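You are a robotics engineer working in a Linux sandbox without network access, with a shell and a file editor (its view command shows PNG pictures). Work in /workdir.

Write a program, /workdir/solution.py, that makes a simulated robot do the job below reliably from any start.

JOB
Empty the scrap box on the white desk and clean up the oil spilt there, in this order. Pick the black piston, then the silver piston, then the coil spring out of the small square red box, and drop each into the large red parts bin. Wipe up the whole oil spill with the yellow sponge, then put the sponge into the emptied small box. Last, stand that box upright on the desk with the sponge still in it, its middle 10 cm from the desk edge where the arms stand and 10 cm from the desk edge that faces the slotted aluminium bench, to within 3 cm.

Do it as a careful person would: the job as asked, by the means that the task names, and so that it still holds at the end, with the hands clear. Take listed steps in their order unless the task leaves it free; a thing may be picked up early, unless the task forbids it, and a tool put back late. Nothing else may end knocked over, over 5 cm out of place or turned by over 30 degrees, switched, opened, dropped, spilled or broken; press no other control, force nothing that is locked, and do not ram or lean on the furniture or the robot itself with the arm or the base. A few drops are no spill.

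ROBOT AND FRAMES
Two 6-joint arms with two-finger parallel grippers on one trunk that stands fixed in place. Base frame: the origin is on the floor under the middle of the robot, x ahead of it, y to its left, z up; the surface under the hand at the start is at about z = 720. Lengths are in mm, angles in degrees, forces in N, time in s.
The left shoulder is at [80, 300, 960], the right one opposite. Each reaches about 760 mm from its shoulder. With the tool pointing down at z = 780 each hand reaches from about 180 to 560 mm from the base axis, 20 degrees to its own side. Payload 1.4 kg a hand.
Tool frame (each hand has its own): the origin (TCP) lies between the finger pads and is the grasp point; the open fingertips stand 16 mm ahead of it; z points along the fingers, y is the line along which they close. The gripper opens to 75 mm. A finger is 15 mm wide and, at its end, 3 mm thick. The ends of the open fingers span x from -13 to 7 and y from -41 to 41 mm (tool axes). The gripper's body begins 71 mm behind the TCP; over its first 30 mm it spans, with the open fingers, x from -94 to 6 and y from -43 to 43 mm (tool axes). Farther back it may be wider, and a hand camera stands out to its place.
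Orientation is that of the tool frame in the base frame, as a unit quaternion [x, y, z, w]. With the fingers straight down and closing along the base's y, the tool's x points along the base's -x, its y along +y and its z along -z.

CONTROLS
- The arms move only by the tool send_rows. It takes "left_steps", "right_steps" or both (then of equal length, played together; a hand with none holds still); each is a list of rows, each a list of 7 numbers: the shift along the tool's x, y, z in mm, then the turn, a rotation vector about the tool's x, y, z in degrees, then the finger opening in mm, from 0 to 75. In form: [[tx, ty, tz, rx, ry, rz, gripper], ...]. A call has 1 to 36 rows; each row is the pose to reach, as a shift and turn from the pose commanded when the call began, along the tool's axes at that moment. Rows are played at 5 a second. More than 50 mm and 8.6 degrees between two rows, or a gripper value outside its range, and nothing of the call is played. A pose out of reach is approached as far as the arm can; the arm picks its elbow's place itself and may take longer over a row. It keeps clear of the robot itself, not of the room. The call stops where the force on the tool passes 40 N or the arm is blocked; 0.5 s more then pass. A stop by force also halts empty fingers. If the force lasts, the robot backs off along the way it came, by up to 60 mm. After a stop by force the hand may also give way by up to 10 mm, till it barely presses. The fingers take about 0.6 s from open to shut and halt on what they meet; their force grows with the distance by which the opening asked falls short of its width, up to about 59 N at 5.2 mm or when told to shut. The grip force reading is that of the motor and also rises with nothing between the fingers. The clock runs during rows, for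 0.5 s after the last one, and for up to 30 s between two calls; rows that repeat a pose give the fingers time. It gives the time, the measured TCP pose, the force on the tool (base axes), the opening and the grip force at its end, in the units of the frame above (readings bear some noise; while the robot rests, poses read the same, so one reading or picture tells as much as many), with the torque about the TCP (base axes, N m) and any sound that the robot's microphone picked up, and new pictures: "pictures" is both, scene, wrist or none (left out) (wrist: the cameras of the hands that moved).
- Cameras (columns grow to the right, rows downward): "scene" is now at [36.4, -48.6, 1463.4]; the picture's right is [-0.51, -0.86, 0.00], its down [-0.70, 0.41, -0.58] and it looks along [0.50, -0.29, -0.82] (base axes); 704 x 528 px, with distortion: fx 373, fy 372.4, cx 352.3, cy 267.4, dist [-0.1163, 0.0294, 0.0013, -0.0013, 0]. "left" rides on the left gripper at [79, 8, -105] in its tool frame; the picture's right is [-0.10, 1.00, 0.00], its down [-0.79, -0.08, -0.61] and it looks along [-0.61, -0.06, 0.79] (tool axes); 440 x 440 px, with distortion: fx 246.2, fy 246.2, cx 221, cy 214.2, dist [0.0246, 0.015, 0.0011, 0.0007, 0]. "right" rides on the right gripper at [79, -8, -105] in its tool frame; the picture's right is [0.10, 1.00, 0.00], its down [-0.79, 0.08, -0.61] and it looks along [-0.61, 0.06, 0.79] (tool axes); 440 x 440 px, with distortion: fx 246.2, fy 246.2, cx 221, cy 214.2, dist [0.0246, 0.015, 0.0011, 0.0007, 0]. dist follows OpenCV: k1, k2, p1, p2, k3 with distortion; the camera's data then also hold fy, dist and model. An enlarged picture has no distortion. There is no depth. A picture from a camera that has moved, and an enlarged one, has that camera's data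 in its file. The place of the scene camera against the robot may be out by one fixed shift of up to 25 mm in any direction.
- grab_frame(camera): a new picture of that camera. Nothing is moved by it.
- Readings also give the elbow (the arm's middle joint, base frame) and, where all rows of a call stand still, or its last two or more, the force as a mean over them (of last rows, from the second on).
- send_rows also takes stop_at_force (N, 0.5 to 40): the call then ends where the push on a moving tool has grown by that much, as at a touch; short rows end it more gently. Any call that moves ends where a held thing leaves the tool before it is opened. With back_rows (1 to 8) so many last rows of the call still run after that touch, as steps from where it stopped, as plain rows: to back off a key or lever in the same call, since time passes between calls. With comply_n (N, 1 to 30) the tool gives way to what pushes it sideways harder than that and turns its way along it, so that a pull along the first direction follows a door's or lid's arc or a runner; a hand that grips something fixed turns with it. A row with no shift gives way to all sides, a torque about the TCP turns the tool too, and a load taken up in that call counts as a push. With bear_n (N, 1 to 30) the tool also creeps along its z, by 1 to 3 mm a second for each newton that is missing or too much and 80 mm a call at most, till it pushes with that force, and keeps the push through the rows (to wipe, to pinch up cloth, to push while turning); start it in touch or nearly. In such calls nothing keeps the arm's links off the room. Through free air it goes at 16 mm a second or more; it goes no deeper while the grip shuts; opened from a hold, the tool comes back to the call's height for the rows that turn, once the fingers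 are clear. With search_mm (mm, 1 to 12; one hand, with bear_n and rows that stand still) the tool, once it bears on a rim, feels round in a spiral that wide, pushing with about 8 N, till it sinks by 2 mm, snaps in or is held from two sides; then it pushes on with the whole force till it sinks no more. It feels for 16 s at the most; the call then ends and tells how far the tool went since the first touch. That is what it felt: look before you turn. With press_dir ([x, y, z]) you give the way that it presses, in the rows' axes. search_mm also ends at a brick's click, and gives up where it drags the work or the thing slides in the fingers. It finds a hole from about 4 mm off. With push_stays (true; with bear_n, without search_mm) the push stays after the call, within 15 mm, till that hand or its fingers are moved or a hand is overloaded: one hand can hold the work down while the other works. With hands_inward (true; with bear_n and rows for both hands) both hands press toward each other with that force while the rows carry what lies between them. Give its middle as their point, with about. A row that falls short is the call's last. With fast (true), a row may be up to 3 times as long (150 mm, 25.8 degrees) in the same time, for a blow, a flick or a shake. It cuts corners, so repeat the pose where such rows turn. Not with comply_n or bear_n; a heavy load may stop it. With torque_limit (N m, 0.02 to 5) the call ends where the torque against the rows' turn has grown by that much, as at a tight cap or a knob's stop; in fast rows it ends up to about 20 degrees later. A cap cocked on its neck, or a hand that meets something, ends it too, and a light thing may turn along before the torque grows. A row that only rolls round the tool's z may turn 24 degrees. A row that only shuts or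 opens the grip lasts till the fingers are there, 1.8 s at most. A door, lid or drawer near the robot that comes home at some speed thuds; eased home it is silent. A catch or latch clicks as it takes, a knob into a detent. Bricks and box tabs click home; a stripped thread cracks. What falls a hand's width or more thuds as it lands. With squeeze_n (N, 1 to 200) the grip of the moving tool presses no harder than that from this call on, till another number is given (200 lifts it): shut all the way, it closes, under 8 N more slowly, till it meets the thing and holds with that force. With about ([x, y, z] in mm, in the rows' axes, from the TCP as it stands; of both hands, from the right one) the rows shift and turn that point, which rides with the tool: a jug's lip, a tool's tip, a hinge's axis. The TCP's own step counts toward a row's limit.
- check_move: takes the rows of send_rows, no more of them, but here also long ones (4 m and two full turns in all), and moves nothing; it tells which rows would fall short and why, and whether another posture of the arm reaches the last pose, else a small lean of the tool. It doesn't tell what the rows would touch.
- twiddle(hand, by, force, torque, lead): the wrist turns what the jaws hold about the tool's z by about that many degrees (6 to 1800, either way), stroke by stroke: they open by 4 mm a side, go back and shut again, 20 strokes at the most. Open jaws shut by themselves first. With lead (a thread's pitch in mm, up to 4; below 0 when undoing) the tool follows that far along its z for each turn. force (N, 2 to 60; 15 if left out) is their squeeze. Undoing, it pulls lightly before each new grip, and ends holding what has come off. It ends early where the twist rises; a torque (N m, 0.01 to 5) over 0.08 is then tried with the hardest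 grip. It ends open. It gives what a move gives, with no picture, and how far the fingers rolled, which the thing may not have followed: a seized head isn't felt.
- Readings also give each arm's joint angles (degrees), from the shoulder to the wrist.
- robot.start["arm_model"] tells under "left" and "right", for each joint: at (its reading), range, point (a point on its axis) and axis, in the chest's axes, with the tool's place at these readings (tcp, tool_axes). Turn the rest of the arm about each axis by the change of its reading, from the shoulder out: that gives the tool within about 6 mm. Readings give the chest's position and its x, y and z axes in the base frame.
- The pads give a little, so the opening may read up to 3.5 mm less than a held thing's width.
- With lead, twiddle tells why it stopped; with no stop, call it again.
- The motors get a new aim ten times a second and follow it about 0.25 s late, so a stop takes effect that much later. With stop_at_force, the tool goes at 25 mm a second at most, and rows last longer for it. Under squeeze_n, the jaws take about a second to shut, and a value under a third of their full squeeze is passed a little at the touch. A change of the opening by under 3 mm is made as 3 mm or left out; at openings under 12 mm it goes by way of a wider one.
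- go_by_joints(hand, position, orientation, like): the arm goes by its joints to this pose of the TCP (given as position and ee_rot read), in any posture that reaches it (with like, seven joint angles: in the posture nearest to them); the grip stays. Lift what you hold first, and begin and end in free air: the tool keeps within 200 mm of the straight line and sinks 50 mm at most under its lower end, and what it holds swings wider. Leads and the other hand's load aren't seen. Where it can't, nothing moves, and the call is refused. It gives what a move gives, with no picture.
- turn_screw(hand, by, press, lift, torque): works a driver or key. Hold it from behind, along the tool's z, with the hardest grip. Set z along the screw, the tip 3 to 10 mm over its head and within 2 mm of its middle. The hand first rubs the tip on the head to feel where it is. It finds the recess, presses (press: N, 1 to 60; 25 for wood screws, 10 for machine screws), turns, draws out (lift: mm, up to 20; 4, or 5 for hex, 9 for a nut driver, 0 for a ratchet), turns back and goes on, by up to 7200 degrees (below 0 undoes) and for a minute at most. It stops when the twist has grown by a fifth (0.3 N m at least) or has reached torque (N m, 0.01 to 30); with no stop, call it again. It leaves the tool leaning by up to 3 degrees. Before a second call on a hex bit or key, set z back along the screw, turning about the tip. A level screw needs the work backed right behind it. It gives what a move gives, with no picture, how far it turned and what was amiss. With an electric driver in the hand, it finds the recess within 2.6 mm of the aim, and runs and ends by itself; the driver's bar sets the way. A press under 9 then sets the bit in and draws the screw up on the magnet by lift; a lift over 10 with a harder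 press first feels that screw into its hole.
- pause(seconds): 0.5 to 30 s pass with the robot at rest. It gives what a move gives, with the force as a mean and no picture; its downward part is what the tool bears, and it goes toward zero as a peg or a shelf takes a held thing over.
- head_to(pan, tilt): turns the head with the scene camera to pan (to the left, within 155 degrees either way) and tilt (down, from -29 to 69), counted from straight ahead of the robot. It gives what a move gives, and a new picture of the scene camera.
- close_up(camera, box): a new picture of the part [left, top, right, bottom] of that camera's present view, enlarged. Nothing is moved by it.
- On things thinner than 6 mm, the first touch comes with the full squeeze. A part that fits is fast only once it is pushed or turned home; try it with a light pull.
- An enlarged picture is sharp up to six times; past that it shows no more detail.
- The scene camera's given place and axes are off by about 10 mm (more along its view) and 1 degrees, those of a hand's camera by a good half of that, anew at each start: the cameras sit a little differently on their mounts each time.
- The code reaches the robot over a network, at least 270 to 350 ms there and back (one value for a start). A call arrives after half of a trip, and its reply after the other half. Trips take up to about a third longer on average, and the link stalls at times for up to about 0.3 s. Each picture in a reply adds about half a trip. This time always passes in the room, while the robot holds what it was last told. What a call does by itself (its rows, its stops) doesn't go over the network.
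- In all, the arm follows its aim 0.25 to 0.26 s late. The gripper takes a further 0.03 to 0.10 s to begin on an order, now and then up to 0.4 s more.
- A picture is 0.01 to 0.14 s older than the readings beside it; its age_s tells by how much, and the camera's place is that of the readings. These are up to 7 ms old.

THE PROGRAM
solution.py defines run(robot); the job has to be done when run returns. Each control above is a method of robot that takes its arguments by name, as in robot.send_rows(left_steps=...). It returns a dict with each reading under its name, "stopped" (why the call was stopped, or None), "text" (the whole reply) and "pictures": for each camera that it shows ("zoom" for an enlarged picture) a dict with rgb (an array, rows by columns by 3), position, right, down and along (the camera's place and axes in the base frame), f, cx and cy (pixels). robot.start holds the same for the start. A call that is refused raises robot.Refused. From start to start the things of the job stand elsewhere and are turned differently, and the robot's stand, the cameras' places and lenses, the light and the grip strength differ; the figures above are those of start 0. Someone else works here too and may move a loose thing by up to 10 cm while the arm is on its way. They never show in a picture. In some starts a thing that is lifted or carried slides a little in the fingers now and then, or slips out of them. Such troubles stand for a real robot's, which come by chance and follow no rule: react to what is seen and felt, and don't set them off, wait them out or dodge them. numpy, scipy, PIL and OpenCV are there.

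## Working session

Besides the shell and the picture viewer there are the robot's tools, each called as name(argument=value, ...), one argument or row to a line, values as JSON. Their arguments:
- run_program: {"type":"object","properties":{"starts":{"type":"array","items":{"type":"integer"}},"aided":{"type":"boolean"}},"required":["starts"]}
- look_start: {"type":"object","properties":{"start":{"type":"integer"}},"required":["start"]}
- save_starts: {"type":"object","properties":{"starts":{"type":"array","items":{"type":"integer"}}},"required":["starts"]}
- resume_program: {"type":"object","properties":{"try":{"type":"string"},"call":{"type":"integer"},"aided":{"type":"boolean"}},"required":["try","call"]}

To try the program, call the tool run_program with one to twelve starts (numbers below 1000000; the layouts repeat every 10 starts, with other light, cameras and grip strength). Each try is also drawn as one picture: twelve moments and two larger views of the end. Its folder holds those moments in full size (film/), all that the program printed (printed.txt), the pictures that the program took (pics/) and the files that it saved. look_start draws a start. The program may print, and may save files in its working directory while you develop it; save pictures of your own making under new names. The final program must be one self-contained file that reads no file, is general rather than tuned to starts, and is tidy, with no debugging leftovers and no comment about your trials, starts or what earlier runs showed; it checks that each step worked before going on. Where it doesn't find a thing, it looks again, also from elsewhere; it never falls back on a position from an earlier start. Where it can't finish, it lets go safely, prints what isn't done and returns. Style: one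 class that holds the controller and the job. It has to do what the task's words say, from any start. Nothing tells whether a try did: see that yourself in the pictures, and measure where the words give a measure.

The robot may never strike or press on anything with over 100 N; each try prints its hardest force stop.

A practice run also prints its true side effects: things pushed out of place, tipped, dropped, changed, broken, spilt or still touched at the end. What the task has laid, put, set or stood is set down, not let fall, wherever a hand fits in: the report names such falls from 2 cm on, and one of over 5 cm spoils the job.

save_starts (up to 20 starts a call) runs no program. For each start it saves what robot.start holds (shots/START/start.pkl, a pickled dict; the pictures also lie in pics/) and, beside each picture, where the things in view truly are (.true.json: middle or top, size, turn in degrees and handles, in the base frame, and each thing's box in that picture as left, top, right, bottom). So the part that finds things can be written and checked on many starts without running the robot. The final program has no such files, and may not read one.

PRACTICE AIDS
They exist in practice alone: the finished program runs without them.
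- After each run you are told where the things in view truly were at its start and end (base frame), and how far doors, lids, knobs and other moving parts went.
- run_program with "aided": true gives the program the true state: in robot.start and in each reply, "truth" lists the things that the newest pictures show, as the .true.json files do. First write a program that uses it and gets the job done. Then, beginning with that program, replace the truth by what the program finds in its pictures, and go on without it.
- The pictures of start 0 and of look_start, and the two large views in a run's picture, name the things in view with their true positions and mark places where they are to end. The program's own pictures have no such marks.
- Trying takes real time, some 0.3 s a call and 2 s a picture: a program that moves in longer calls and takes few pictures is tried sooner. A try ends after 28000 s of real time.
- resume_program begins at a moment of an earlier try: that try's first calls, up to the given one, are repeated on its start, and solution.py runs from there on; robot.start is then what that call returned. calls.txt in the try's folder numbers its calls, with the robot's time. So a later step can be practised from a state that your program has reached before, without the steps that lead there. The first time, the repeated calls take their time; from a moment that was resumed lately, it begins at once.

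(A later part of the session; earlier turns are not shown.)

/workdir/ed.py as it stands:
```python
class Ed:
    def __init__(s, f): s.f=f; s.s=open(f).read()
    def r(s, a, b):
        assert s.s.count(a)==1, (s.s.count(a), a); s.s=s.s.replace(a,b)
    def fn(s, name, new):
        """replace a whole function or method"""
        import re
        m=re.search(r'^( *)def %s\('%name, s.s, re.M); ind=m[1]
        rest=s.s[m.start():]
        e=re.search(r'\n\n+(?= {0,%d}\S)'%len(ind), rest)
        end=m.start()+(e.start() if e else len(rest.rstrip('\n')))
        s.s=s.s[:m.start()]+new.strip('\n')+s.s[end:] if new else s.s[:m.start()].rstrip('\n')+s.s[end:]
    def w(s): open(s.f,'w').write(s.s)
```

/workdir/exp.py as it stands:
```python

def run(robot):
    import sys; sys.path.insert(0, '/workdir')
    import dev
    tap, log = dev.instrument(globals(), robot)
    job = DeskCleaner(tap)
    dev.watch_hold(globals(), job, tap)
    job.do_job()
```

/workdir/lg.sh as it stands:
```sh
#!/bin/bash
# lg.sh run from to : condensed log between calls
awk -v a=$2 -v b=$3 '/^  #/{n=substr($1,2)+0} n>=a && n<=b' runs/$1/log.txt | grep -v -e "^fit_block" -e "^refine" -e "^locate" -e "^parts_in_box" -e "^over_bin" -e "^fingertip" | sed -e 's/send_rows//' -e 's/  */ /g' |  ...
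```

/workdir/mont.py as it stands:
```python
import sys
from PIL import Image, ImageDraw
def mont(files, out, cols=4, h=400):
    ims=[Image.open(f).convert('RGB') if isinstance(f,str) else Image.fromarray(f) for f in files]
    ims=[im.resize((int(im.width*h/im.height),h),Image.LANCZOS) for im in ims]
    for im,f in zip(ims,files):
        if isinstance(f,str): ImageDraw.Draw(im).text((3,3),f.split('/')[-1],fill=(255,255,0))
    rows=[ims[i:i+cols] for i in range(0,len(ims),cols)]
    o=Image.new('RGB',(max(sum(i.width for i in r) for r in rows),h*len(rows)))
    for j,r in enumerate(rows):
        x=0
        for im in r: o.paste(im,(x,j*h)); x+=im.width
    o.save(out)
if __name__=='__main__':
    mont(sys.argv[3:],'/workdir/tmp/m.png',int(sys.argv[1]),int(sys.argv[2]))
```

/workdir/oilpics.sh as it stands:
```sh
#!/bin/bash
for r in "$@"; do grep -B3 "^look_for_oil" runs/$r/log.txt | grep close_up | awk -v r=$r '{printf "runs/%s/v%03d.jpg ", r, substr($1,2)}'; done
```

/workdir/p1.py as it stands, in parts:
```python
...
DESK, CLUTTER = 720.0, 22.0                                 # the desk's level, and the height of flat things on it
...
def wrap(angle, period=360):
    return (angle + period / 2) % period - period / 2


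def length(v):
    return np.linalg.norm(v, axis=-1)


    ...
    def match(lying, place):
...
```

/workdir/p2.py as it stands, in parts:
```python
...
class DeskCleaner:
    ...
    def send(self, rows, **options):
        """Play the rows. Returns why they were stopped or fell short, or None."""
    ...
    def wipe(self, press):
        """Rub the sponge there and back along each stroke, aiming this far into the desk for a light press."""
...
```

```bash
cd /workdir && cat > tmp/ttrail.py <<'E'
import glob,re,sys,numpy as np
np.set_printoptions(precision=0,suppress=True,linewidth=200)
for r in sys.argv[1:]:
    on=False; T=[]; Z=[]; sz=None; W=0; F=[]
    for l in open(r+'/log.txt'):
        m=re.match(r'take_hold\(sponge, \[(.*?)\]',l)
        if m: sz=float(m[1].split()[2])-720
        if l.startswith('plan_strokes'): on=True; W+=1
        if l.startswith('wipe('): on=False
        m=re.match(r' move to \[(.*?)\] err \[(.*?)\]',l)
        if m and on and W==1:
            p=np.array(m[1].split(),float); e=np.array(m[2].split(),float)
            if p[2]<748: T.append(np.hypot(*e[:2])); Z.append(e[2]); yaw=p[3]
    if T: print(r[5:],f'sz {sz:.1f} W {W} yaw {yaw:.0f} trail',np.array(T),'z',np.array(Z))
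E
python3 tmp/ttrail.py runs/01[4-9]_* runs/02[0-36]_* 2>&1 | tail -70; python3 tmp/ttrail.py runs/02[236]_*
```

```text
017_start20 sz 1.5 W 1 yaw -1 trail [17. 14. 17. 14.] z [7. 7. 7. 8.]
017_start36 sz -6.0 W 1 yaw 19 trail [6. 4. 6. 5.] z [2. 3. 2. 4.]
017_start41 sz -3.5 W 1 yaw -25 trail [11.  9. 10.  3.] z [4. 4. 4. 6.]
017_start43 sz -2.1 W 1 yaw -43 trail [10. 11.  9.  9.] z [5. 5. 6. 5.]
017_start55 sz -1.1 W 1 yaw 2 trail [11. 10. 11. 11.] z [6. 6. 6. 6.]
017_start88 sz 3.7 W 1 yaw 8 trail [16. 15. 15. 17. 16.] z [10. 10. 10. 10. 10.]
Traceback (most recent call last):
  File "/workdir/tmp/ttrail.py", line 5, in <module>
    for l in open(r+'/log.txt'):
             ~~~~^^^^^^^^^^^^^^
FileNotFoundError: [Errno 2] No such file or directory: 'runs/018_start100/log.txt'
022_start105 sz -0.7 W 1 yaw 92 trail [12. 15. 11. 12. 14.] z [6. 6. 6. 6. 7.]
022_start106 sz -5.6 W 1 yaw -26 trail [ 8. 10.  9.  9.] z [4. 3. 3. 3.]
022_start109 sz 3.2 W 1 yaw -39 trail [19. 18. 17. 58.] z [8. 8. 8. 6.]
022_start110 sz -1.9 W 1 yaw -1 trail [11.  8. 10. 11.  5.] z [5. 5. 5. 5. 5.]
022_start111 sz -3.7 W 1 yaw -26 trail [11. 12. 10.  2.] z [4. 4. 4. 6.]
022_start112 sz -0.9 W 1 yaw 26 trail [11.  9.  9.  9.  8.] z [5. 5. 6. 6. 6.]
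022_start113 sz -1.7 W 1 yaw -43 trail [10. 10. 10.  9.] z [5. 6. 6. 6.]
022_start114 sz 0.6 W 10 yaw -62 trail [ 9.  8. 10. 18.] z [7. 6. 6. 6.]
022_start115 sz -0.5 W 1 yaw 92 trail [14. 13. 14. 13. 13.] z [6. 7. 7. 6. 6.]
022_start116 sz -5.4 W 1 yaw 19 trail [3. 3. 2. 5.] z [2. 2. 3. 3.]
022_start117 sz -0.7 W 1 yaw 5 trail [11. 12. 11. 12.] z [6. 5. 6. 6.]
022_start118 sz 3.5 W 1 yaw -37 trail [19. 16. 19.  6.] z [ 9.  9.  8. 10.]
023_start114 sz 1.4 W 3 yaw -62 trail [133. 133. 133. 133.  48.  48.  53.  48.] z [10. 10. 10. 10.  8.  8.  8.  8.]
023_start120 sz -1.2 W 1 yaw -2 trail [12. 12. 13. 11.  5.] z [6. 6. 5. 6. 7.]
023_start121 sz -2.9 W 1 yaw -25 trail [11. 10. 10.  3.] z [4. 4. 4. 6.]
023_start122 sz 2.0 W 1 yaw 26 trail [11. 12. 13. 11. 14.] z [8. 8. 8. 8. 8.]
023_start123 sz -2.8 W 1 yaw -58 trail [8. 8. 8. 7.] z [3. 4. 2. 4.]
023_start124 sz 0.0 W 1 yaw -61 trail [ 7. 11.  6.  6.] z [6. 6. 5. 5.]
023_start125 sz -1.3 W 1 yaw 92 trail [16. 13. 10. 14. 14.] z [5. 6. 6. 5. 6.]
023_start126 sz -5.4 W 1 yaw 19 trail [4. 4. 3. 4.] z [2. 2. 3. 3.]
023_start127 sz -0.7 W 1 yaw 20 trail [11. 11. 12. 11.] z [5. 5. 5. 6.]
023_start128 sz 3.0 W 1 yaw -37 trail [15. 17. 19.  5.] z [ 8.  8.  8. 11.]
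023_start134 sz 0.8 W 1 yaw -61 trail [8. 9. 8. 8.] z [7. 6. 6. 6.]
026_start129 sz 2.3 W 1 yaw -24 trail [18. 16. 77. 17.] z [7. 8. 6. 8.]
026_start130 sz -2.6 W 1 yaw -61 trail [4. 4. 3. 1.] z [4. 4. 4. 4.]
026_start131 sz -3.3 W 1 yaw -25 trail [10.  9.  8.  4.] z [4. 4. 5. 5.]
026_start137 sz -1.2 W 1 yaw 20 trail [10. 10. 11. 12.] z [5. 5. 5. 6.]
026_start139 sz 1.8 W 1 yaw -38 trail [17. 17. 50. 55.] z [7. 7. 6. 5.]
026_start140 sz -2.0 W 1 yaw -2 trail [12. 11. 12.  5.] z [5. 5. 5. 7.]
026_start141 sz -2.8 W 1 yaw -25 trail [11. 12. 12.  4.] z [5. 4. 4. 6.]
026_start144 sz 0.8 W 1 yaw -61 trail [7. 6. 7. 7.] z [6. 6. 6. 6.]
026_start147 sz -0.3 W 1 yaw 20 trail [12. 11. 15. 15.] z [6. 5. 6. 6.]
026_start149 sz 2.4 W 1 yaw -24 trail [18. 17. 61. 14.] z [7. 7. 6. 7.]
```

```bash
cd /workdir && python3 - <<'E'
from ed import Ed
e=Ed('p2.py')
e.r('''        if stop or length(behind[:3]) > 30:
            self.command = None
            return stop or "the hand is held up"
''','''        if not stop and length(behind[:3]) > 30:            # take the command back to where the hand is
            back, stop = -(behind.reshape(2, 3) @ axes[-1]).ravel(), "the hand is held up"
            self.send(np.linspace(0, back, 3 + int(max(length(back[:3]) / 40, length(back[3:]) / 7)))[1:])
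        if stop:
            self.command = None
            return stop
''')
e.r('''        self.sponge = np.r_[place[:3], self.sponge[3] + wrap(place[3] - self.sponge[3], 180)]
''','''        if place[2] < DESK + 15:                            # lying on the desk, it tells the hand's true height
            self.rise, place[2] = self.rise + [0, 0, DESK - place[2]], DESK
        self.sponge = np.r_[place[:3], self.sponge[3] + wrap(place[3] - self.sponge[3], 180)]
''')
e.r('self.wipe(press=7 + attempt / 2)','self.wipe(press=4.5 + attempt / 2)')
e.w()
E
bash lg.sh 023_start114 90 103 150 | grep -v "STOPPED"
```

```text
 #90 [9] t=225.6 p=[314.5, -170.4, 738.5] F=[-1.8, -0.1, 2.2] w=52.2/0.1 
 TRUTH reject box [ 336. -245. 740. -171. 0.] -171.0
 move to [ 315.8 -168.9 745.6 3.1 16. 0. ] err [-1.3 -1.5 -2.3 -0.1 -0.2 -0.2] True
 #91 [2] t=227.2 p=[315.3, -169.7, 738.8] F=[-1.4, -0.4, 1.4] w=18.4/7.2 
take_hold(sponge, [ 320.3 -168.7 721.4 183.1], <(24, 3)>) -> True
 #92 [8] t=229.7 p=[317.1, -169.3, 756.6] F=[0.2, 0.7, -2.1] w=18.4/7.1 
 TRUTH sponge [ 322. -171. 747. 0. 0.] 
 INHAND sponge [-2.2 -2.3 10.4]
 move to [ 315.3 -169.7 761.6 2.9 16. -0.2] err [ 1.8 0.4 -0.2 0. 0.2 0.1] True
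 #93 close_up right [146, 101, 326, 281]
sponge_in_hand() -> <(440, 440)>
pick_sponge() -> True
plan_strokes() -> ((<(2, 6)>, <(2, 6)>, <(2, 6)>, <(2, 6)>), [])
 #94 [19] t=237.0 p=[319.5, -111.9, 755.4] F=[-1.9, -2.6, 0.7] w=18.4/7.7 
 TRUTH sponge [ 324. -119. 745. 0. 0.] 
 INHAND sponge [-5.9 0.7 12. ]
 move to [ 319.8 -111.8 759.8 -61.5 15.8 -0.2] err [-0.3 -0.1 0.3 -0.2 -0.2 0. ] True
 #95 [18] t=239.9 p=[319.7, -113.9, 741.1] F=[-0.2, 1.0, 0.7] w=18.4/7.6 ['stopped in row 9 (right hand): the held thing left the tool; the commanded 
 TRUTH sponge [ 323. -121. 732. 0. 0.] 
 INHAND sponge [-5.5 1.1 10.6]
 #96 [19] t=242.8 p=[315.2, -117.2, 740.8] F=[-0.6, -0.5, 1.5] w=18.4/7.3 ['stopped in row 9 (right hand): the held thing left the tool; the commanded
 TRUTH sponge [ 318. -124. 732. 0. 0.] 
 INHAND sponge [-5. 0.6 10.3]
 #97 [19] t=245.7 p=[311.4, -120.3, 740.6] F=[0.1, -0.1, 1.5] w=18.4/7.9 ['stopped in row 9 (right hand): the held thing left the tool; the commanded 
 TRUTH sponge [ 314. -127. 732. 0. 0.] 
 INHAND sponge [-4.9 0.5 10.1]
 #98 [19] t=248.4 p=[307.4, -122.8, 740.3] F=[-0.4, 0.4, 1.5] w=18.4/7.6 ['stopped in row 8 (right hand): the held thing left the tool; the commanded 
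 TRUTH sponge [ 310. -130. 732. 0. 0.] 
 INHAND sponge [-5.3 0.2 10. ]
 move to [422.7 -56. 734.8 -61.5 15.8 -0.2] err [-115.3 -66.8 10.2 1.3 0.7 -10.3] False
 move to [422.7 -56. 734.8 -61.5 15.8 -0.2] err [-115.3 -66.8 10.2 1.3 0.7 -10.3] False
 move to [422.7 -56. 734.8 -61.5 15.8 -0.2] err [-115.3 -66.8 10.2 1.3 0.7 -10.3] False
 move to [422.7 -56. 734.8 -61.5 15.8 -0.2] err [-115.3 -66.8 10.2 1.3 0.7 -10.3] False
 #99 [11] t=251.5 p=[324.7, -109.0, 752.1] F=[0.7, -0.8, -1.9] w=18.4/7.3 
 TRUTH sponge [ 329. -116. 742. 0. 0.] 
 INHAND sponge [-5.7 0.4 11.7]
 move to [ 319.8 -111.8 759.8 -61.5 15.8 -0.2] err [ 4.9 2.8 -3. -0.4 0. 1.2] True
 #100 [8] t=253.9 p=[328.3, -135.2, 756.0] F=[3.4, 3.7, -0.8] w=18.4/7.8 
 TRUTH sponge [ 332. -141. 746. 0. 0.] 
 INHAND sponge [-4.4 0.5 11.3]
 move to [ 327.6 -135.4 759.8 -61.5 15.8 -0.2] err [ 0.7 0.2 0.9 -0.1 -0.1 0.7] True
 #101 [19] t=256.9 p=[330.5, -133.9, 739.7] F=[0.4, 0.7, 1.1] w=17.6/8.3 ['stopped in row 9 (right hand): the held thing left the tool; the commanded 
 TRUTH sponge [ 333. -140. 732. 0. 0.] 
 INHAND sponge [-4.6 0.3 9. ]
 #102 [18] t=261.4 p=[391.4, -101.1, 738.5] F=[-7.4, -3.1, 9.1] w=17.3/6.0 
 TRUTH sponge [ 391. -108. 732. 0. 0.] 
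 INHAND sponge [-4. -2.6 8.2]
 move to [433.1 -78.2 734.8 -61.5 15.8 -0.2] err [-41.7 -22.9 8.4 1.7 -0.1 -10.7] False
 move to [433.1 -78.2 734.8 -61.5 15.8 -0.2] err [-41.7 -22.9 8.4 1.7 -0.1 -10.7] False
 #103 [15] t=265.3 p=[382.4, -103.9, 739.0] F=[2.6, 1.2, 1.8] w=17.6/8.1 
 TRUTH sponge [ 388. -110. 732. 0. 0.] 
 INHAND sponge [-6.1 0.7 8.9]
 move to [ 327.6 -135.4 759.8 -61.5 15.8 -0.2] err [ 54.8 31.5 -16.1 -1.8 -0.3 13.8] False
```

```bash
cd /workdir && cat p1.py p2.py exp.py > solution.py; python3 -c "import solution"
```

```text
(no output)
```

run_program(
  starts=[129,114,139,132,133,135,136,138,150,151],
  aided=true,
)

```text
start 129: the program ran to its end; ended at 400 s after 166 calls; force stops 0; side effects: none; picture: runs/027_start129/film.png
truly, at the start (base frame, mm): large piston middle [310.0, -360.0, 735.0], turned -41.0 degrees; parts bin middle [635.0, -175.0, 782.0], turned 139.0 degrees; small piston middle [357.0, -358.0, 735.0], turned -42.0 degrees; coil spring middle [332.0, -336.0, 732.0], turned -41.0 degrees; sponge middle [320.0, -220.0, 731.0]; reject box middle [333.0, -359.0, 740.0], turned -41.0 degrees; white desk top [520.0, -200.0, 720.0], turned -180.0 degrees; wide-bore barrel middle [324.0, 564.0, 816.0], turned 116.0 degrees; wide-bore barrel middle [436.0, 564.0, 816.0], turned 42.0 degrees; cap pusher middle [655.0, 367.0, 840.0], slid to 0.0 (shut 0.0, open 74.0); wide-bore barrel middle [324.0, 620.0, 816.0], turned 5.0 degrees; narrow-bore barrel middle [380.0, 620.0, 816.0], turned -32.0 degrees; barrel tray middle [380.0, 620.0, 805.0], turned -180.0 degrees
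truly, at the end (base frame, mm): parts bin middle [635.0, -175.0, 782.0], turned 139.0 degrees; small piston middle [623.0, -250.0, 732.0], turned -176.0 degrees; coil spring middle [676.0, -207.0, 732.0], turned -152.0 degrees; sponge middle [354.0, -116.0, 735.0]; reject box middle [355.0, -117.0, 740.0], turned -42.0 degrees; white desk top [520.0, -200.0, 720.0], turned -180.0 degrees; space bar middle [551.0, -570.0, 744.0], slid to -0.0 (shut 0.0, open 2.0); wide-bore barrel middle [324.0, 564.0, 816.0], turned 116.0 degrees; narrow-bore barrel middle [380.0, 564.0, 816.0], turned 79.0 degrees; laptop middle [569.0, -595.0, 736.0], turned -93.0 degrees; sticky note middle [476.0, -709.0, 744.0], turned -89.0 degrees; wide-bore barrel middle [436.0, 564.0, 816.0], turned 42.0 degrees; escape key middle [654.0, -453.0, 744.0], slid to -0.0 (shut 0.0, open 2.0); cap pusher middle [655.0, 367.0, 840.0], slid to 0.0 (shut 0.0, open 74.0); hex bolt middle [614.0, -238.0, 728.0], turned -76.0 degrees; network cable middle [536.0, -128.0, 727.0]
truly, parts that move: cap pusher slides from 0 (shut) to 74 (open) mm: 0 at the start, 0 to 0 on the way, 0 at the end; space bar slides from 0 (shut) to 2 (open) mm: -0 at the start, -0 to -0 on the way, -0 at the end; escape key slides from 0 (shut) to 2 (open) mm: -0 at the start, -0 to -0 on the way, -0 at the end; enter key slides from 0 (shut) to 2 (open) mm: -0 at the start, -0 to -0 on the way, -0 at the end; laptop lid turns from 0 (shut) to 130 (open) degrees: 112 at the start, 112 to 112 on the way, 112 at the end
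The job is done.

start 114: the program ran to its end; ended at 360 s after 141 calls; force stops 0; side effects: none; picture: runs/027_start114/film.png
truly, at the start (base frame, mm): large piston middle [348.0, -223.0, 735.0], turned -173.0 degrees; parts bin middle [622.0, -133.0, 784.0], turned -141.0 degrees; small piston middle [319.0, -260.0, 735.0], turned -173.0 degrees; coil spring middle [352.0, -256.0, 732.0], turned -173.0 degrees; sponge middle [320.0, -170.0, 731.0]; reject box middle [334.0, -241.0, 740.0], turned -173.0 degrees; white desk top [520.0, -150.0, 720.0], turned 180.0 degrees; wide-bore barrel middle [436.0, 614.0, 816.0], turned 42.0 degrees; cap pusher middle [655.0, 417.0, 840.0], slid to 0.0 (shut 0.0, open 74.0); barrel tray middle [380.0, 670.0, 805.0], turned 180.0 degrees; network cable middle [536.0, -78.0, 727.0]
truly, at the end (base frame, mm): large piston middle [724.0, -177.0, 731.0], turned 112.0 degrees; parts bin middle [622.0, -133.0, 784.0], turned -141.0 degrees; small piston middle [693.0, -158.0, 731.0], turned -115.0 degrees; coil spring middle [642.0, -170.0, 733.0], turned -35.0 degrees; sponge middle [366.0, -66.0, 735.0]; reject box middle [367.0, -67.0, 740.0], turned -173.0 degrees; white desk top [520.0, -150.0, 720.0], turned 180.0 degrees; space bar middle [551.0, -520.0, 744.0], slid to -0.0 (shut 0.0, open 2.0); sticky note middle [475.0, -659.0, 744.0], turned -89.0 degrees; laptop middle [569.0, -545.0, 736.0], turned -93.0 degrees; wide-bore barrel middle [436.0, 614.0, 816.0], turned 42.0 degrees; escape key middle [654.0, -404.0, 744.0], slid to -0.0 (shut 0.0, open 2.0); cap pusher middle [655.0, 417.0, 840.0], slid to 0.0 (shut 0.0, open 74.0); enter key middle [584.0, -650.0, 744.0], slid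 to -0.0 (shut 0.0, open 2.0); barrel tray middle [380.0, 670.0, 805.0], turned 180.0 degrees
truly, parts that move: cap pusher slides from 0 (shut) to 74 (open) mm: 0 at the start, 0 to 0 on the way, 0 at the end; space bar slides from 0 (shut) to 2 (open) mm: -0 at the start, -0 to -0 on the way, -0 at the end; enter key slides from 0 (shut) to 2 (open) mm: -0 at the start, -0 to -0 on the way, -0 at the end; escape key slides from 0 (shut) to 2 (open) mm: -0 at the start, -0 to -0 on the way, -0 at the end
The job is done.

start 139: the program ran to its end; ended at 344 s after 146 calls; force stops 0; side effects: none; picture: runs/027_start139/film.png
truly, at the start (base frame, mm): large piston middle [310.0, -360.0, 735.0], turned -41.0 degrees; parts bin middle [635.0, -175.0, 782.0], turned 139.0 degrees; small piston middle [357.0, -358.0, 735.0], turned -42.0 degrees; coil spring middle [332.0, -336.0, 732.0], turned -41.0 degrees; sponge middle [320.0, -220.0, 731.0]; reject box middle [333.0, -359.0, 740.0], turned -41.0 degrees; white desk top [520.0, -200.0, 720.0], turned -180.0 degrees; cap pusher middle [655.0, 367.0, 840.0], slid to 0.0 (shut 0.0, open 74.0); network cable middle [536.0, -128.0, 727.0]; hex bolt middle [614.0, -238.0, 728.0], turned -78.0 degrees; hex bolt middle [641.0, -206.0, 728.0], turned 148.0 degrees; hex bolt middle [669.0, -174.0, 728.0], turned 14.0 degrees; space bar middle [551.0, -570.0, 744.0], slid to -0.0 (shut 0.0, open 2.0); hex bolt middle [696.0, -143.0, 728.0], turned -120.0 degrees; laptop middle [569.0, -595.0, 736.0], turned -93.0 degrees; large piston middle [788.0, 218.0, 828.0], turned -180.0 degrees
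truly, at the end (base frame, mm): large piston middle [686.0, -140.0, 731.0], turned 149.0 degrees; parts bin middle [635.0, -175.0, 782.0], turned 139.0 degrees; coil spring middle [670.0, -160.0, 732.0], turned 149.0 degrees; sponge middle [360.0, -124.0, 735.0]; reject box middle [360.0, -124.0, 740.0], turned -44.0 degrees; white desk top [520.0, -200.0, 720.0], turned -180.0 degrees; cap pusher middle [655.0, 367.0, 840.0], slid to 0.0 (shut 0.0, open 74.0); barrel tray middle [380.0, 620.0, 805.0], turned -180.0 degrees; space bar middle [551.0, -570.0, 744.0], slid to -0.0 (shut 0.0, open 2.0); laptop middle [569.0, -595.0, 736.0], turned -93.0 degrees; large piston middle [788.0, 218.0, 828.0], turned -180.0 degrees; sticky note middle [476.0, -709.0, 744.0], turned -89.0 degrees; small piston middle [788.0, 192.0, 828.0], turned -180.0 degrees; escape key middle [654.0, -453.0, 744.0], slid to -0.0 (shut 0.0, open 2.0); hex bolt middle [614.0, -238.0, 728.0], turned -78.0 degrees; large piston middle [814.0, 218.0, 828.0], turned -180.0 degrees
truly, parts that move: cap pusher slides from 0 (shut) to 74 (open) mm: 0 at the start, 0 to 0 on the way, 0 at the end; space bar slides from 0 (shut) to 2 (open) mm: -0 at the start, -0 to -0 on the way, -0 at the end; escape key slides from 0 (shut) to 2 (open) mm: -0 at the start, -0 to -0 on the way, -0 at the end; enter key slides from 0 (shut) to 2 (open) mm: -0 at the start, -0 to -0 on the way, -0 at the end
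The job is done.

start 132: the program ran to its end; ended at 441 s after 177 calls; force stops 0; side effects: none; picture: runs/027_start132/film.png
truly, at the start (base frame, mm): large piston middle [436.0, -215.0, 735.0], turned -144.0 degrees; parts bin middle [640.0, -61.0, 783.0], turned 22.0 degrees; small piston middle [429.0, -261.0, 735.0], turned -144.0 degrees; coil spring middle [456.0, -241.0, 732.0], turned -144.0 degrees; sponge middle [370.0, -170.0, 731.0]; reject box middle [433.0, -237.0, 740.0], turned -144.0 degrees; white desk top [570.0, -150.0, 720.0], turned -180.0 degrees; space bar middle [601.0, -520.0, 744.0], slid to -0.0 (shut 0.0, open 2.0); cap pusher middle [705.0, 417.0, 840.0], slid to 0.0 (shut 0.0, open 74.0); network cable middle [587.0, -77.0, 727.0]; escape key middle [704.0, -403.0, 744.0], slid to -0.0 (shut 0.0, open 2.0); laptop middle [619.0, -545.0, 736.0], turned -93.0 degrees; hex bolt middle [672.0, -73.0, 729.0], turned -35.0 degrees; hex bolt middle [655.0, -33.0, 729.0], turned 99.0 degrees; hex bolt middle [639.0, 5.0, 729.0], turned -128.0 degrees; enter key middle [635.0, -649.0, 744.0], slid to -0.0 (shut 0.0, open 2.0)
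truly, at the end (base frame, mm): parts bin middle [640.0, -61.0, 783.0], turned 22.0 degrees; coil spring middle [685.0, -23.0, 732.0], turned 143.0 degrees; sponge middle [412.0, -67.0, 735.0]; reject box middle [412.0, -67.0, 740.0], turned -144.0 degrees; white desk top [570.0, -150.0, 720.0], turned -180.0 degrees; cap pusher middle [705.0, 417.0, 840.0], slid to 0.0 (shut 0.0, open 74.0); space bar middle [601.0, -520.0, 744.0], slid to -0.0 (shut 0.0, open 2.0); sticky note middle [526.0, -659.0, 744.0], turned -89.0 degrees; hex bolt middle [639.0, 5.0, 728.0], turned -128.0 degrees; laptop middle [619.0, -545.0, 736.0], turned -93.0 degrees; large piston middle [838.0, 268.0, 828.0], turned -180.0 degrees; small piston middle [838.0, 242.0, 828.0], turned -180.0 degrees
truly, parts that move: space bar slides from 0 (shut) to 2 (open) mm: -0 at the start, -0 to -0 on the way, -0 at the end; cap pusher slides from 0 (shut) to 74 (open) mm: 0 at the start, 0 to 0 on the way, 0 at the end; escape key slides from 0 (shut) to 2 (open) mm: -0 at the start, -0 to -0 on the way, -0 at the end; enter key slides from 0 (shut) to 2 (open) mm: -0 at the start, -0 to -0 on the way, -0 at the end; laptop lid turns from 0 (shut) to 130 (open) degrees: 112 at the start, 112 to 112 on the way, 112 at the end
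The job is done.

start 133: the program ran to its end; ended at 419 s after 170 calls; force stops 0; side effects: none; picture: runs/027_start133/film.png
truly, at the start (base frame, mm): large piston middle [509.0, -269.0, 735.0], turned -102.0 degrees; parts bin middle [762.0, -130.0, 782.0], turned 13.0 degrees; small piston middle [534.0, -308.0, 735.0], turned -102.0 degrees; coil spring middle [541.0, -276.0, 732.0], turned -102.0 degrees; sponge middle [420.0, -220.0, 731.0]; reject box middle [521.0, -288.0, 740.0], turned -102.0 degrees; white desk top [620.0, -200.0, 720.0], turned 180.0 degrees; wide-bore barrel middle [424.0, 564.0, 816.0], turned 116.0 degrees; narrow-bore barrel middle [480.0, 564.0, 816.0], turned 79.0 degrees; wide-bore barrel middle [424.0, 620.0, 816.0], turned 5.0 degrees; wide-bore barrel middle [536.0, 564.0, 816.0], turned 42.0 degrees; narrow-bore barrel middle [480.0, 620.0, 816.0], turned -32.0 degrees; barrel tray middle [480.0, 620.0, 805.0], turned 180.0 degrees
truly, at the end (base frame, mm): parts bin middle [762.0, -130.0, 782.0], turned 13.0 degrees; sponge middle [465.0, -119.0, 735.0]; reject box middle [464.0, -121.0, 740.0], turned -82.0 degrees; white desk top [620.0, -200.0, 720.0], turned 180.0 degrees; wide-bore barrel middle [424.0, 564.0, 816.0], turned 116.0 degrees; narrow-bore barrel middle [480.0, 564.0, 816.0], turned 79.0 degrees; wide-bore barrel middle [424.0, 620.0, 816.0], turned 5.0 degrees; wide-bore barrel middle [536.0, 564.0, 816.0], turned 42.0 degrees; narrow-bore barrel middle [480.0, 620.0, 816.0], turned -32.0 degrees; barrel tray middle [480.0, 620.0, 805.0], turned 180.0 degrees; space bar middle [651.0, -570.0, 744.0], slid to -0.0 (shut 0.0, open 2.0)
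truly, parts that move: space bar slides from 0 (shut) to 2 (open) mm: -0 at the start, -0 to -0 on the way, -0 at the end; escape key slides from 0 (shut) to 2 (open) mm: -0 at the start, -0 to -0 on the way, -0 at the end; enter key slides from 0 (shut) to 2 (open) mm: -0 at the start, -0 to -0 on the way, -0 at the end
The job is done.

start 135: the program ran to its end; ended at 409 s after 164 calls; force stops 0; side effects: none; picture: runs/027_start135/film.png
truly, at the start (base frame, mm): large piston middle [484.0, -317.0, 735.0], turned 98.0 degrees; parts bin middle [757.0, -109.0, 782.0], turned 166.0 degrees; sponge middle [420.0, -220.0, 731.0]; reject box middle [466.0, -303.0, 740.0], turned 98.0 degrees; white desk top [620.0, -200.0, 720.0], turned -180.0 degrees; wide-bore barrel middle [424.0, 564.0, 816.0], turned 116.0 degrees; narrow-bore barrel middle [480.0, 564.0, 816.0], turned 79.0 degrees; wide-bore barrel middle [536.0, 564.0, 816.0], turned 42.0 degrees; air shut-off valve middle [203.0, 545.0, 911.0], turned to 90.0 degrees (shut 0.0, open 90.0); narrow-bore barrel middle [480.0, 620.0, 816.0], turned -32.0 degrees; barrel tray middle [480.0, 620.0, 805.0], turned -180.0 degrees; pressure knob middle [140.0, 545.0, 920.0], turned to 180.0 degrees (shut 0.0, open 240.0); wide-bore barrel middle [536.0, 620.0, 816.0], turned -69.0 degrees; cap pusher middle [755.0, 367.0, 840.0], slid to 0.0 (shut 0.0, open 74.0); sticky note middle [576.0, -709.0, 744.0], turned -89.0 degrees; wide-bore barrel middle [536.0, 676.0, 816.0], turned -180.0 degrees
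truly, at the end (base frame, mm): parts bin middle [757.0, -109.0, 782.0], turned 166.0 degrees; coil spring middle [828.0, -63.0, 732.0], turned -41.0 degrees; sponge middle [456.0, -116.0, 735.0]; reject box middle [457.0, -112.0, 740.0], turned 102.0 degrees; white desk top [620.0, -200.0, 720.0], turned -180.0 degrees; wide-bore barrel middle [424.0, 564.0, 816.0], turned 116.0 degrees; narrow-bore barrel middle [480.0, 564.0, 816.0], turned 79.0 degrees; wide-bore barrel middle [536.0, 564.0, 816.0], turned 42.0 degrees; wide-bore barrel middle [424.0, 620.0, 816.0], turned 5.0 degrees; narrow-bore barrel middle [480.0, 620.0, 816.0], turned -32.0 degrees; barrel tray middle [480.0, 620.0, 805.0], turned -180.0 degrees; wide-bore barrel middle [536.0, 620.0, 816.0], turned -69.0 degrees; cap pusher middle [755.0, 367.0, 840.0], slid to 0.0 (shut 0.0, open 74.0); space bar middle [651.0, -570.0, 744.0], slid to -0.0 (shut 0.0, open 2.0)
truly, parts that move: air shut-off valve turns from 0 (shut) to 90 (open) degrees: 90 at the start, 90 to 90 on the way, 90 at the end; pressure knob turns from 0 (shut) to 240 (open) degrees: 180 at the start, 180 to 180 on the way, 180 at the end; cap pusher slides from 0 (shut) to 74 (open) mm: 0 at the start, 0 to 0 on the way, 0 at the end; space bar slides from 0 (shut) to 2 (open) mm: -0 at the start, -0 to -0 on the way, -0 at the end; escape key slides from 0 (shut) to 2 (open) mm: -0 at the start, -0 to -0 on the way, -0 at the end; enter key slides from 0 (shut) to 2 (open) mm: -0 at the start, -0 to -0 on the way, -0 at the end
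The job is done.

start 136: the program ran to its end; ended at 371 s after 148 calls; force stops 0; side effects: none; picture: runs/027_start136/film.png
truly, at the start (base frame, mm): large piston middle [488.0, -324.0, 735.0], turned 127.0 degrees; parts bin middle [693.0, -255.0, 782.0], turned 1.0 degrees; coil spring middle [462.0, -344.0, 732.0], turned 126.0 degrees; sponge middle [370.0, -220.0, 731.0]; reject box middle [466.0, -321.0, 740.0], turned 127.0 degrees; white desk top [570.0, -200.0, 720.0], turned -180.0 degrees; sticky note middle [526.0, -709.0, 744.0], turned -89.0 degrees; space bar middle [601.0, -570.0, 744.0], slid to -0.0 (shut 0.0, open 2.0)
truly, at the end (base frame, mm): parts bin middle [693.0, -255.0, 782.0], turned 1.0 degrees; sponge middle [413.0, -110.0, 735.0]; reject box middle [411.0, -106.0, 740.0], turned 118.0 degrees; white desk top [570.0, -200.0, 720.0], turned -180.0 degrees; narrow-bore barrel middle [430.0, 564.0, 816.0], turned 79.0 degrees; wide-bore barrel middle [486.0, 564.0, 816.0], turned 42.0 degrees; cap pusher middle [705.0, 367.0, 840.0], slid to 0.0 (shut 0.0, open 74.0); barrel tray middle [430.0, 620.0, 805.0], turned -180.0 degrees; space bar middle [601.0, -570.0, 744.0], slid to -0.0 (shut 0.0, open 2.0); sticky note middle [526.0, -709.0, 744.0], turned -89.0 degrees; laptop middle [619.0, -595.0, 736.0], turned -93.0 degrees
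truly, parts that move: space bar slides from 0 (shut) to 2 (open) mm: -0 at the start, -0 to -0 on the way, -0 at the end; cap pusher slides from 0 (shut) to 74 (open) mm: 0 at the start, 0 to 0 on the way, 0 at the end; escape key slides from 0 (shut) to 2 (open) mm: -0 at the start, -0 to -0 on the way, -0 at the end; laptop lid turns from 0 (shut) to 130 (open) degrees: 112 at the start, 112 to 112 on the way, 112 at the end; enter key slides from 0 (shut) to 2 (open) mm: -0 at the start, -0 to -0 on the way, -0 at the end
The job is done.

start 138: the program ran to its end; ended at 372 s after 152 calls; force stops 0; side effects: none; picture: runs/027_start138/film.png
truly, at the start (base frame, mm): large piston middle [445.0, -304.0, 735.0], turned 81.0 degrees; parts bin middle [743.0, -130.0, 782.0], turned 147.0 degrees; small piston middle [418.0, -266.0, 735.0], turned 81.0 degrees; coil spring middle [413.0, -299.0, 732.0], turned 81.0 degrees; sponge middle [420.0, -170.0, 731.0]; reject box middle [432.0, -286.0, 740.0], turned 81.0 degrees; white desk top [620.0, -150.0, 720.0], turned -180.0 degrees; narrow-bore barrel middle [480.0, 614.0, 816.0], turned 79.0 degrees; wide-bore barrel middle [536.0, 614.0, 816.0], turned 42.0 degrees; air shut-off valve middle [203.0, 595.0, 911.0], turned to 90.0 degrees (shut 0.0, open 90.0); space bar middle [651.0, -520.0, 744.0], slid to -0.0 (shut 0.0, open 2.0); network cable middle [636.0, -78.0, 727.0]; barrel tray middle [480.0, 670.0, 805.0], turned -180.0 degrees; pressure knob middle [140.0, 595.0, 920.0], turned to 180.0 degrees (shut 0.0, open 240.0); laptop middle [669.0, -545.0, 736.0], turned -93.0 degrees; wide-bore barrel middle [536.0, 670.0, 816.0], turned -69.0 degrees
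truly, at the end (base frame, mm): parts bin middle [743.0, -130.0, 782.0], turned 147.0 degrees; sponge middle [466.0, -72.0, 735.0]; reject box middle [465.0, -71.0, 740.0], turned 73.0 degrees; white desk top [620.0, -150.0, 720.0], turned -180.0 degrees; wide-bore barrel middle [424.0, 614.0, 816.0], turned 116.0 degrees; narrow-bore barrel middle [480.0, 614.0, 816.0], turned 79.0 degrees; wide-bore barrel middle [536.0, 614.0, 816.0], turned 42.0 degrees; cap pusher middle [755.0, 417.0, 840.0], slid to 0.0 (shut 0.0, open 74.0); barrel tray middle [480.0, 670.0, 805.0], turned -180.0 degrees; wide-bore barrel middle [536.0, 670.0, 816.0], turned -69.0 degrees; space bar middle [651.0, -520.0, 744.0], slid to -0.0 (shut 0.0, open 2.0); sticky note middle [576.0, -659.0, 744.0], turned -89.0 degrees
truly, parts that move: air shut-off valve turns from 0 (shut) to 90 (open) degrees: 90 at the start, 90 to 90 on the way, 90 at the end; space bar slides from 0 (shut) to 2 (open) mm: -0 at the start, -0 to -0 on the way, -0 at the end; pressure knob turns from 0 (shut) to 240 (open) degrees: 180 at the start, 180 to 180 on the way, 180 at the end; cap pusher slides from 0 (shut) to 74 (open) mm: 0 at the start, 0 to 0 on the way, 0 at the end; escape key slides from 0 (shut) to 2 (open) mm: -0 at the start, -0 to -0 on the way, -0 at the end; enter key slides from 0 (shut) to 2 (open) mm: -0 at the start, -0 to -0 on the way, -0 at the end
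The job is done.

start 150: the program ran to its end; ended at 371 s after 145 calls; force stops 0; side effects: none; picture: runs/027_start150/film.png
truly, at the start (base frame, mm): large piston middle [439.0, -233.0, 735.0], turned 163.0 degrees; parts bin middle [630.0, -119.0, 784.0], turned 93.0 degrees; small piston middle [398.0, -256.0, 735.0], turned 163.0 degrees; coil spring middle [429.0, -265.0, 732.0], turned 163.0 degrees; sponge middle [320.0, -170.0, 731.0]; reject box middle [419.0, -244.0, 740.0], turned 163.0 degrees; white desk top [520.0, -150.0, 720.0], turned 180.0 degrees; wide-bore barrel middle [436.0, 614.0, 816.0], turned 42.0 degrees; cap pusher middle [655.0, 417.0, 840.0], slid to 0.0 (shut 0.0, open 74.0); barrel tray middle [380.0, 670.0, 805.0], turned 180.0 degrees; network cable middle [535.0, -78.0, 727.0]
truly, at the end (base frame, mm): parts bin middle [634.0, -117.0, 784.0], turned 93.0 degrees; small piston middle [631.0, -147.0, 731.0], turned -13.0 degrees; coil spring middle [646.0, -81.0, 734.0], turned -37.0 degrees; sponge middle [360.0, -75.0, 735.0]; reject box middle [359.0, -73.0, 740.0], turned 171.0 degrees; white desk top [520.0, -150.0, 720.0], turned 180.0 degrees; space bar middle [551.0, -520.0, 744.0], slid to -0.0 (shut 0.0, open 2.0); sticky note middle [475.0, -659.0, 744.0], turned -89.0 degrees; laptop middle [569.0, -545.0, 736.0], turned -93.0 degrees; wide-bore barrel middle [436.0, 614.0, 816.0], turned 42.0 degrees; escape key middle [654.0, -404.0, 744.0], slid to -0.0 (shut 0.0, open 2.0); cap pusher middle [655.0, 417.0, 840.0], slid to 0.0 (shut 0.0, open 74.0); enter key middle [584.0, -650.0, 744.0], slid to -0.0 (shut 0.0, open 2.0); barrel tray middle [380.0, 670.0, 805.0], turned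 180.0 degrees
truly, parts that move: cap pusher slides from 0 (shut) to 74 (open) mm: 0 at the start, 0 to 0 on the way, 0 at the end; space bar slides from 0 (shut) to 2 (open) mm: -0 at the start, -0 to -0 on the way, -0 at the end; escape key slides from 0 (shut) to 2 (open) mm: -0 at the start, -0 to -0 on the way, -0 at the end; enter key slides from 0 (shut) to 2 (open) mm: -0 at the start, -0 to -0 on the way, -0 at the end; laptop lid turns from 0 (shut) to 130 (open) degrees: 112 at the start, 112 to 112 on the way, 112 at the end
The job is done.

start 151: the program ran to its end; ended at 390 s after 158 calls; force stops 0; side effects: none; picture: runs/027_start151/film.png
truly, at the start (base frame, mm): large piston middle [332.0, -252.0, 735.0], turned 78.0 degrees; parts bin middle [645.0, -135.0, 782.0], turned 74.0 degrees; small piston middle [307.0, -213.0, 735.0], turned 77.0 degrees; coil spring middle [300.0, -245.0, 732.0], turned 78.0 degrees; sponge middle [320.0, -120.0, 731.0]; reject box middle [320.0, -233.0, 740.0], turned 78.0 degrees; white desk top [520.0, -100.0, 720.0], turned -180.0 degrees; space bar middle [551.0, -470.0, 744.0], slid to -0.0 (shut 0.0, open 2.0); escape key middle [654.0, -353.0, 744.0], slid to -0.0 (shut 0.0, open 2.0); laptop middle [569.0, -495.0, 736.0], turned -93.0 degrees; hex bolt middle [661.0, -166.0, 728.0], turned -51.0 degrees; network cable middle [536.0, -28.0, 727.0]; sticky note middle [476.0, -609.0, 744.0], turned -89.0 degrees; hex bolt middle [674.0, -117.0, 728.0], turned 16.0 degrees; hex bolt middle [700.0, -177.0, 728.0], turned 175.0 degrees; enter key middle [585.0, -599.0, 744.0], slid to -0.0 (shut 0.0, open 2.0)
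truly, at the end (base frame, mm): large piston middle [754.0, -109.0, 731.0], turned 13.0 degrees; parts bin middle [645.0, -135.0, 782.0], turned 74.0 degrees; coil spring middle [668.0, -158.0, 732.0], turned -137.0 degrees; sponge middle [357.0, -16.0, 735.0]; reject box middle [355.0, -17.0, 740.0], turned 72.0 degrees; white desk top [520.0, -100.0, 720.0], turned -180.0 degrees; sticky note middle [476.0, -609.0, 744.0], turned -89.0 degrees; space bar middle [551.0, -470.0, 744.0], slid to -0.0 (shut 0.0, open 2.0); laptop middle [569.0, -495.0, 736.0], turned -93.0 degrees; network cable middle [536.0, -28.0, 727.0]; small piston middle [788.0, 292.0, 828.0], turned -180.0 degrees; large piston middle [788.0, 318.0, 828.0], turned -180.0 degrees; enter key middle [585.0, -599.0, 744.0], slid to -0.0 (shut 0.0, open 2.0); escape key middle [654.0, -353.0, 744.0], slid to -0.0 (shut 0.0, open 2.0); small piston middle [814.0, 292.0, 828.0], turned -180.0 degrees; large piston middle [814.0, 318.0, 828.0], turned -180.0 degrees
truly, parts that move: space bar slides from 0 (shut) to 2 (open) mm: -0 at the start, -0 to -0 on the way, -0 at the end; escape key slides from 0 (shut) to 2 (open) mm: -0 at the start, -0 to -0 on the way, -0 at the end; enter key slides from 0 (shut) to 2 (open) mm: -0 at the start, -0 to -0 on the way, -0 at the end; laptop lid turns from 0 (shut) to 130 (open) degrees: 112 at the start, 112 to 112 on the way, 112 at the end
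The job is done.
```

```bash
cd /workdir && python3 summ.py runs/027_start*; python3 tmp/ttrail.py runs/027_*; for r in runs/027_*; do bash oilpics.sh ${r#runs/} | awk '{print $NF}'; done > tmp/l.txt; grep -B12 "^look_for_oil" runs/027_start151/log.txt | grep close_up; python3 mont.py 5 240 $(cat tmp/l.txt); grep -B4 -A4 "TRUTH parts bin" runs/027_start150/log.txt | cut -c1-160 | tail -22
```

```text
027_start114 141 P D - P D - P D - STOP#94:left S W sits L B down
027_start129 166 P D - P D - P D - STOP#97:left S W sits L B down B down
027_start132 177 P D - P D - P D - B down STOP#122:left S W sits L B down
027_start133 170 P D - P D - P D - STOP#114:left S STOP#119:left STOP#124:left STOP#125:left MOVED#128:box[ -4. -15.   0.] STOP#129:left STOP#133:left W sits L B down
027_start135 164 P D - P D - P D - S W sits L B down
027_start136 148 P D - P D - P D - STOP#100:left S W sits L B down
027_start138 152 P D - P D - P D - STOP#103:left S W sits L B down
027_start139 146 P D - P D - P D - S W sits L B down
027_start150 145 P D - P D - P D - S MOVED#111:parts bin[4. 2. 0.] W sits L B down
027_start151 158 P D - P D - MOVED#67:coil spring[-21.   3.   0.] MOVED#67:box[-13.  -3.   0.] MOVED#68:box[-1.  5.  0.] P!#71 MOVED#80:box[-2. -6.  0.] P D - S W sits L B down
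027_start114 sz 0.0 W 1 yaw -62 trail [7. 5. 5. 4.] z [4. 5. 4. 4.]
027_start129 sz 0.0 W 1 yaw -24 trail [10.  8. 34.  9.] z [4. 5. 4. 5.]
027_start132 sz 0.0 W 1 yaw 26 trail [ 7.  9.  7.  9. 10.] z [5. 5. 5. 5. 5.]
027_start133 sz 0.0 W 1 yaw -43 trail [ 7.  7. 10.  7.] z [4. 5. 4. 5.]
027_start135 sz 0.0 W 1 yaw 3 trail [9. 7. 9. 9.] z [4. 5. 5. 5.]
027_start136 sz 0.0 W 1 yaw 19 trail [8. 8. 8. 7.] z [4. 4. 4. 5.]
027_start138 sz 0.0 W 1 yaw -37 trail [ 9.  9.  9. 10.] z [5. 4. 4. 4.]
027_start139 sz 0.0 W 1 yaw -38 trail [12. 12.  6.  6.] z [4. 4. 3. 4.]
027_start150 sz 0.0 W 1 yaw -2 trail [ 9. 11.  9. 10.  5.] z [5. 4. 5. 5. 5.]
027_start151 sz 0.0 W 1 yaw -25 trail [11. 14.  9.  5.] z [5. 4. 5. 6.]
  #96 close_up scene [145, 123, 589, 456]
  #97 close_up scene [250, 270, 389, 374]
  #123 close_up scene [145, 123, 589, 456]
  #124 close_up scene [250, 270, 389, 374]
   TRUTH large piston [ 439. -233.  735.    0.    0.] 163.0
   TRUTH parts bin [ 630. -119.  784.   93.    1.] 93.0
   TRUTH small piston [ 398. -256.  735.    0.    0.] 163.0
   TRUTH coil spring [ 429. -265.  732.    0.    0.] 163.0
   TRUTH sponge [ 320. -170.  731.    0.    0.] 
   TRUTH reject box [ 419. -244.  740.  163.    0.] 163.0
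--
   INHAND sponge [ 4.6 -4.1 15.2]
 move to [ 433.9 -179.3  762.3   -1.9   19.8   -0.2] err [-2.3 -0.5 -1.3 -0.1 -0.4  0.2] True
  #111 send_rows[19] t=295.3 p=[442.5, -56.3, 744.6] F=[-2.9, -4.0, 3.4] w=18.3/7.1 
   TRUTH large piston [ 600. -129.  736.    0.    1.] -61.0
   TRUTH parts bin [ 634. -117.  784.   93.    1.] 93.0
   TRUTH small piston [ 631. -147.  731.    0.  103.] -13.0
   TRUTH coil spring [646. -81. 734.   0.   1.] -37.0
   TRUTH sponge [447. -68. 731.   0.   0.] 
   INHAND sponge [  1.  -11.2  14.7]
```

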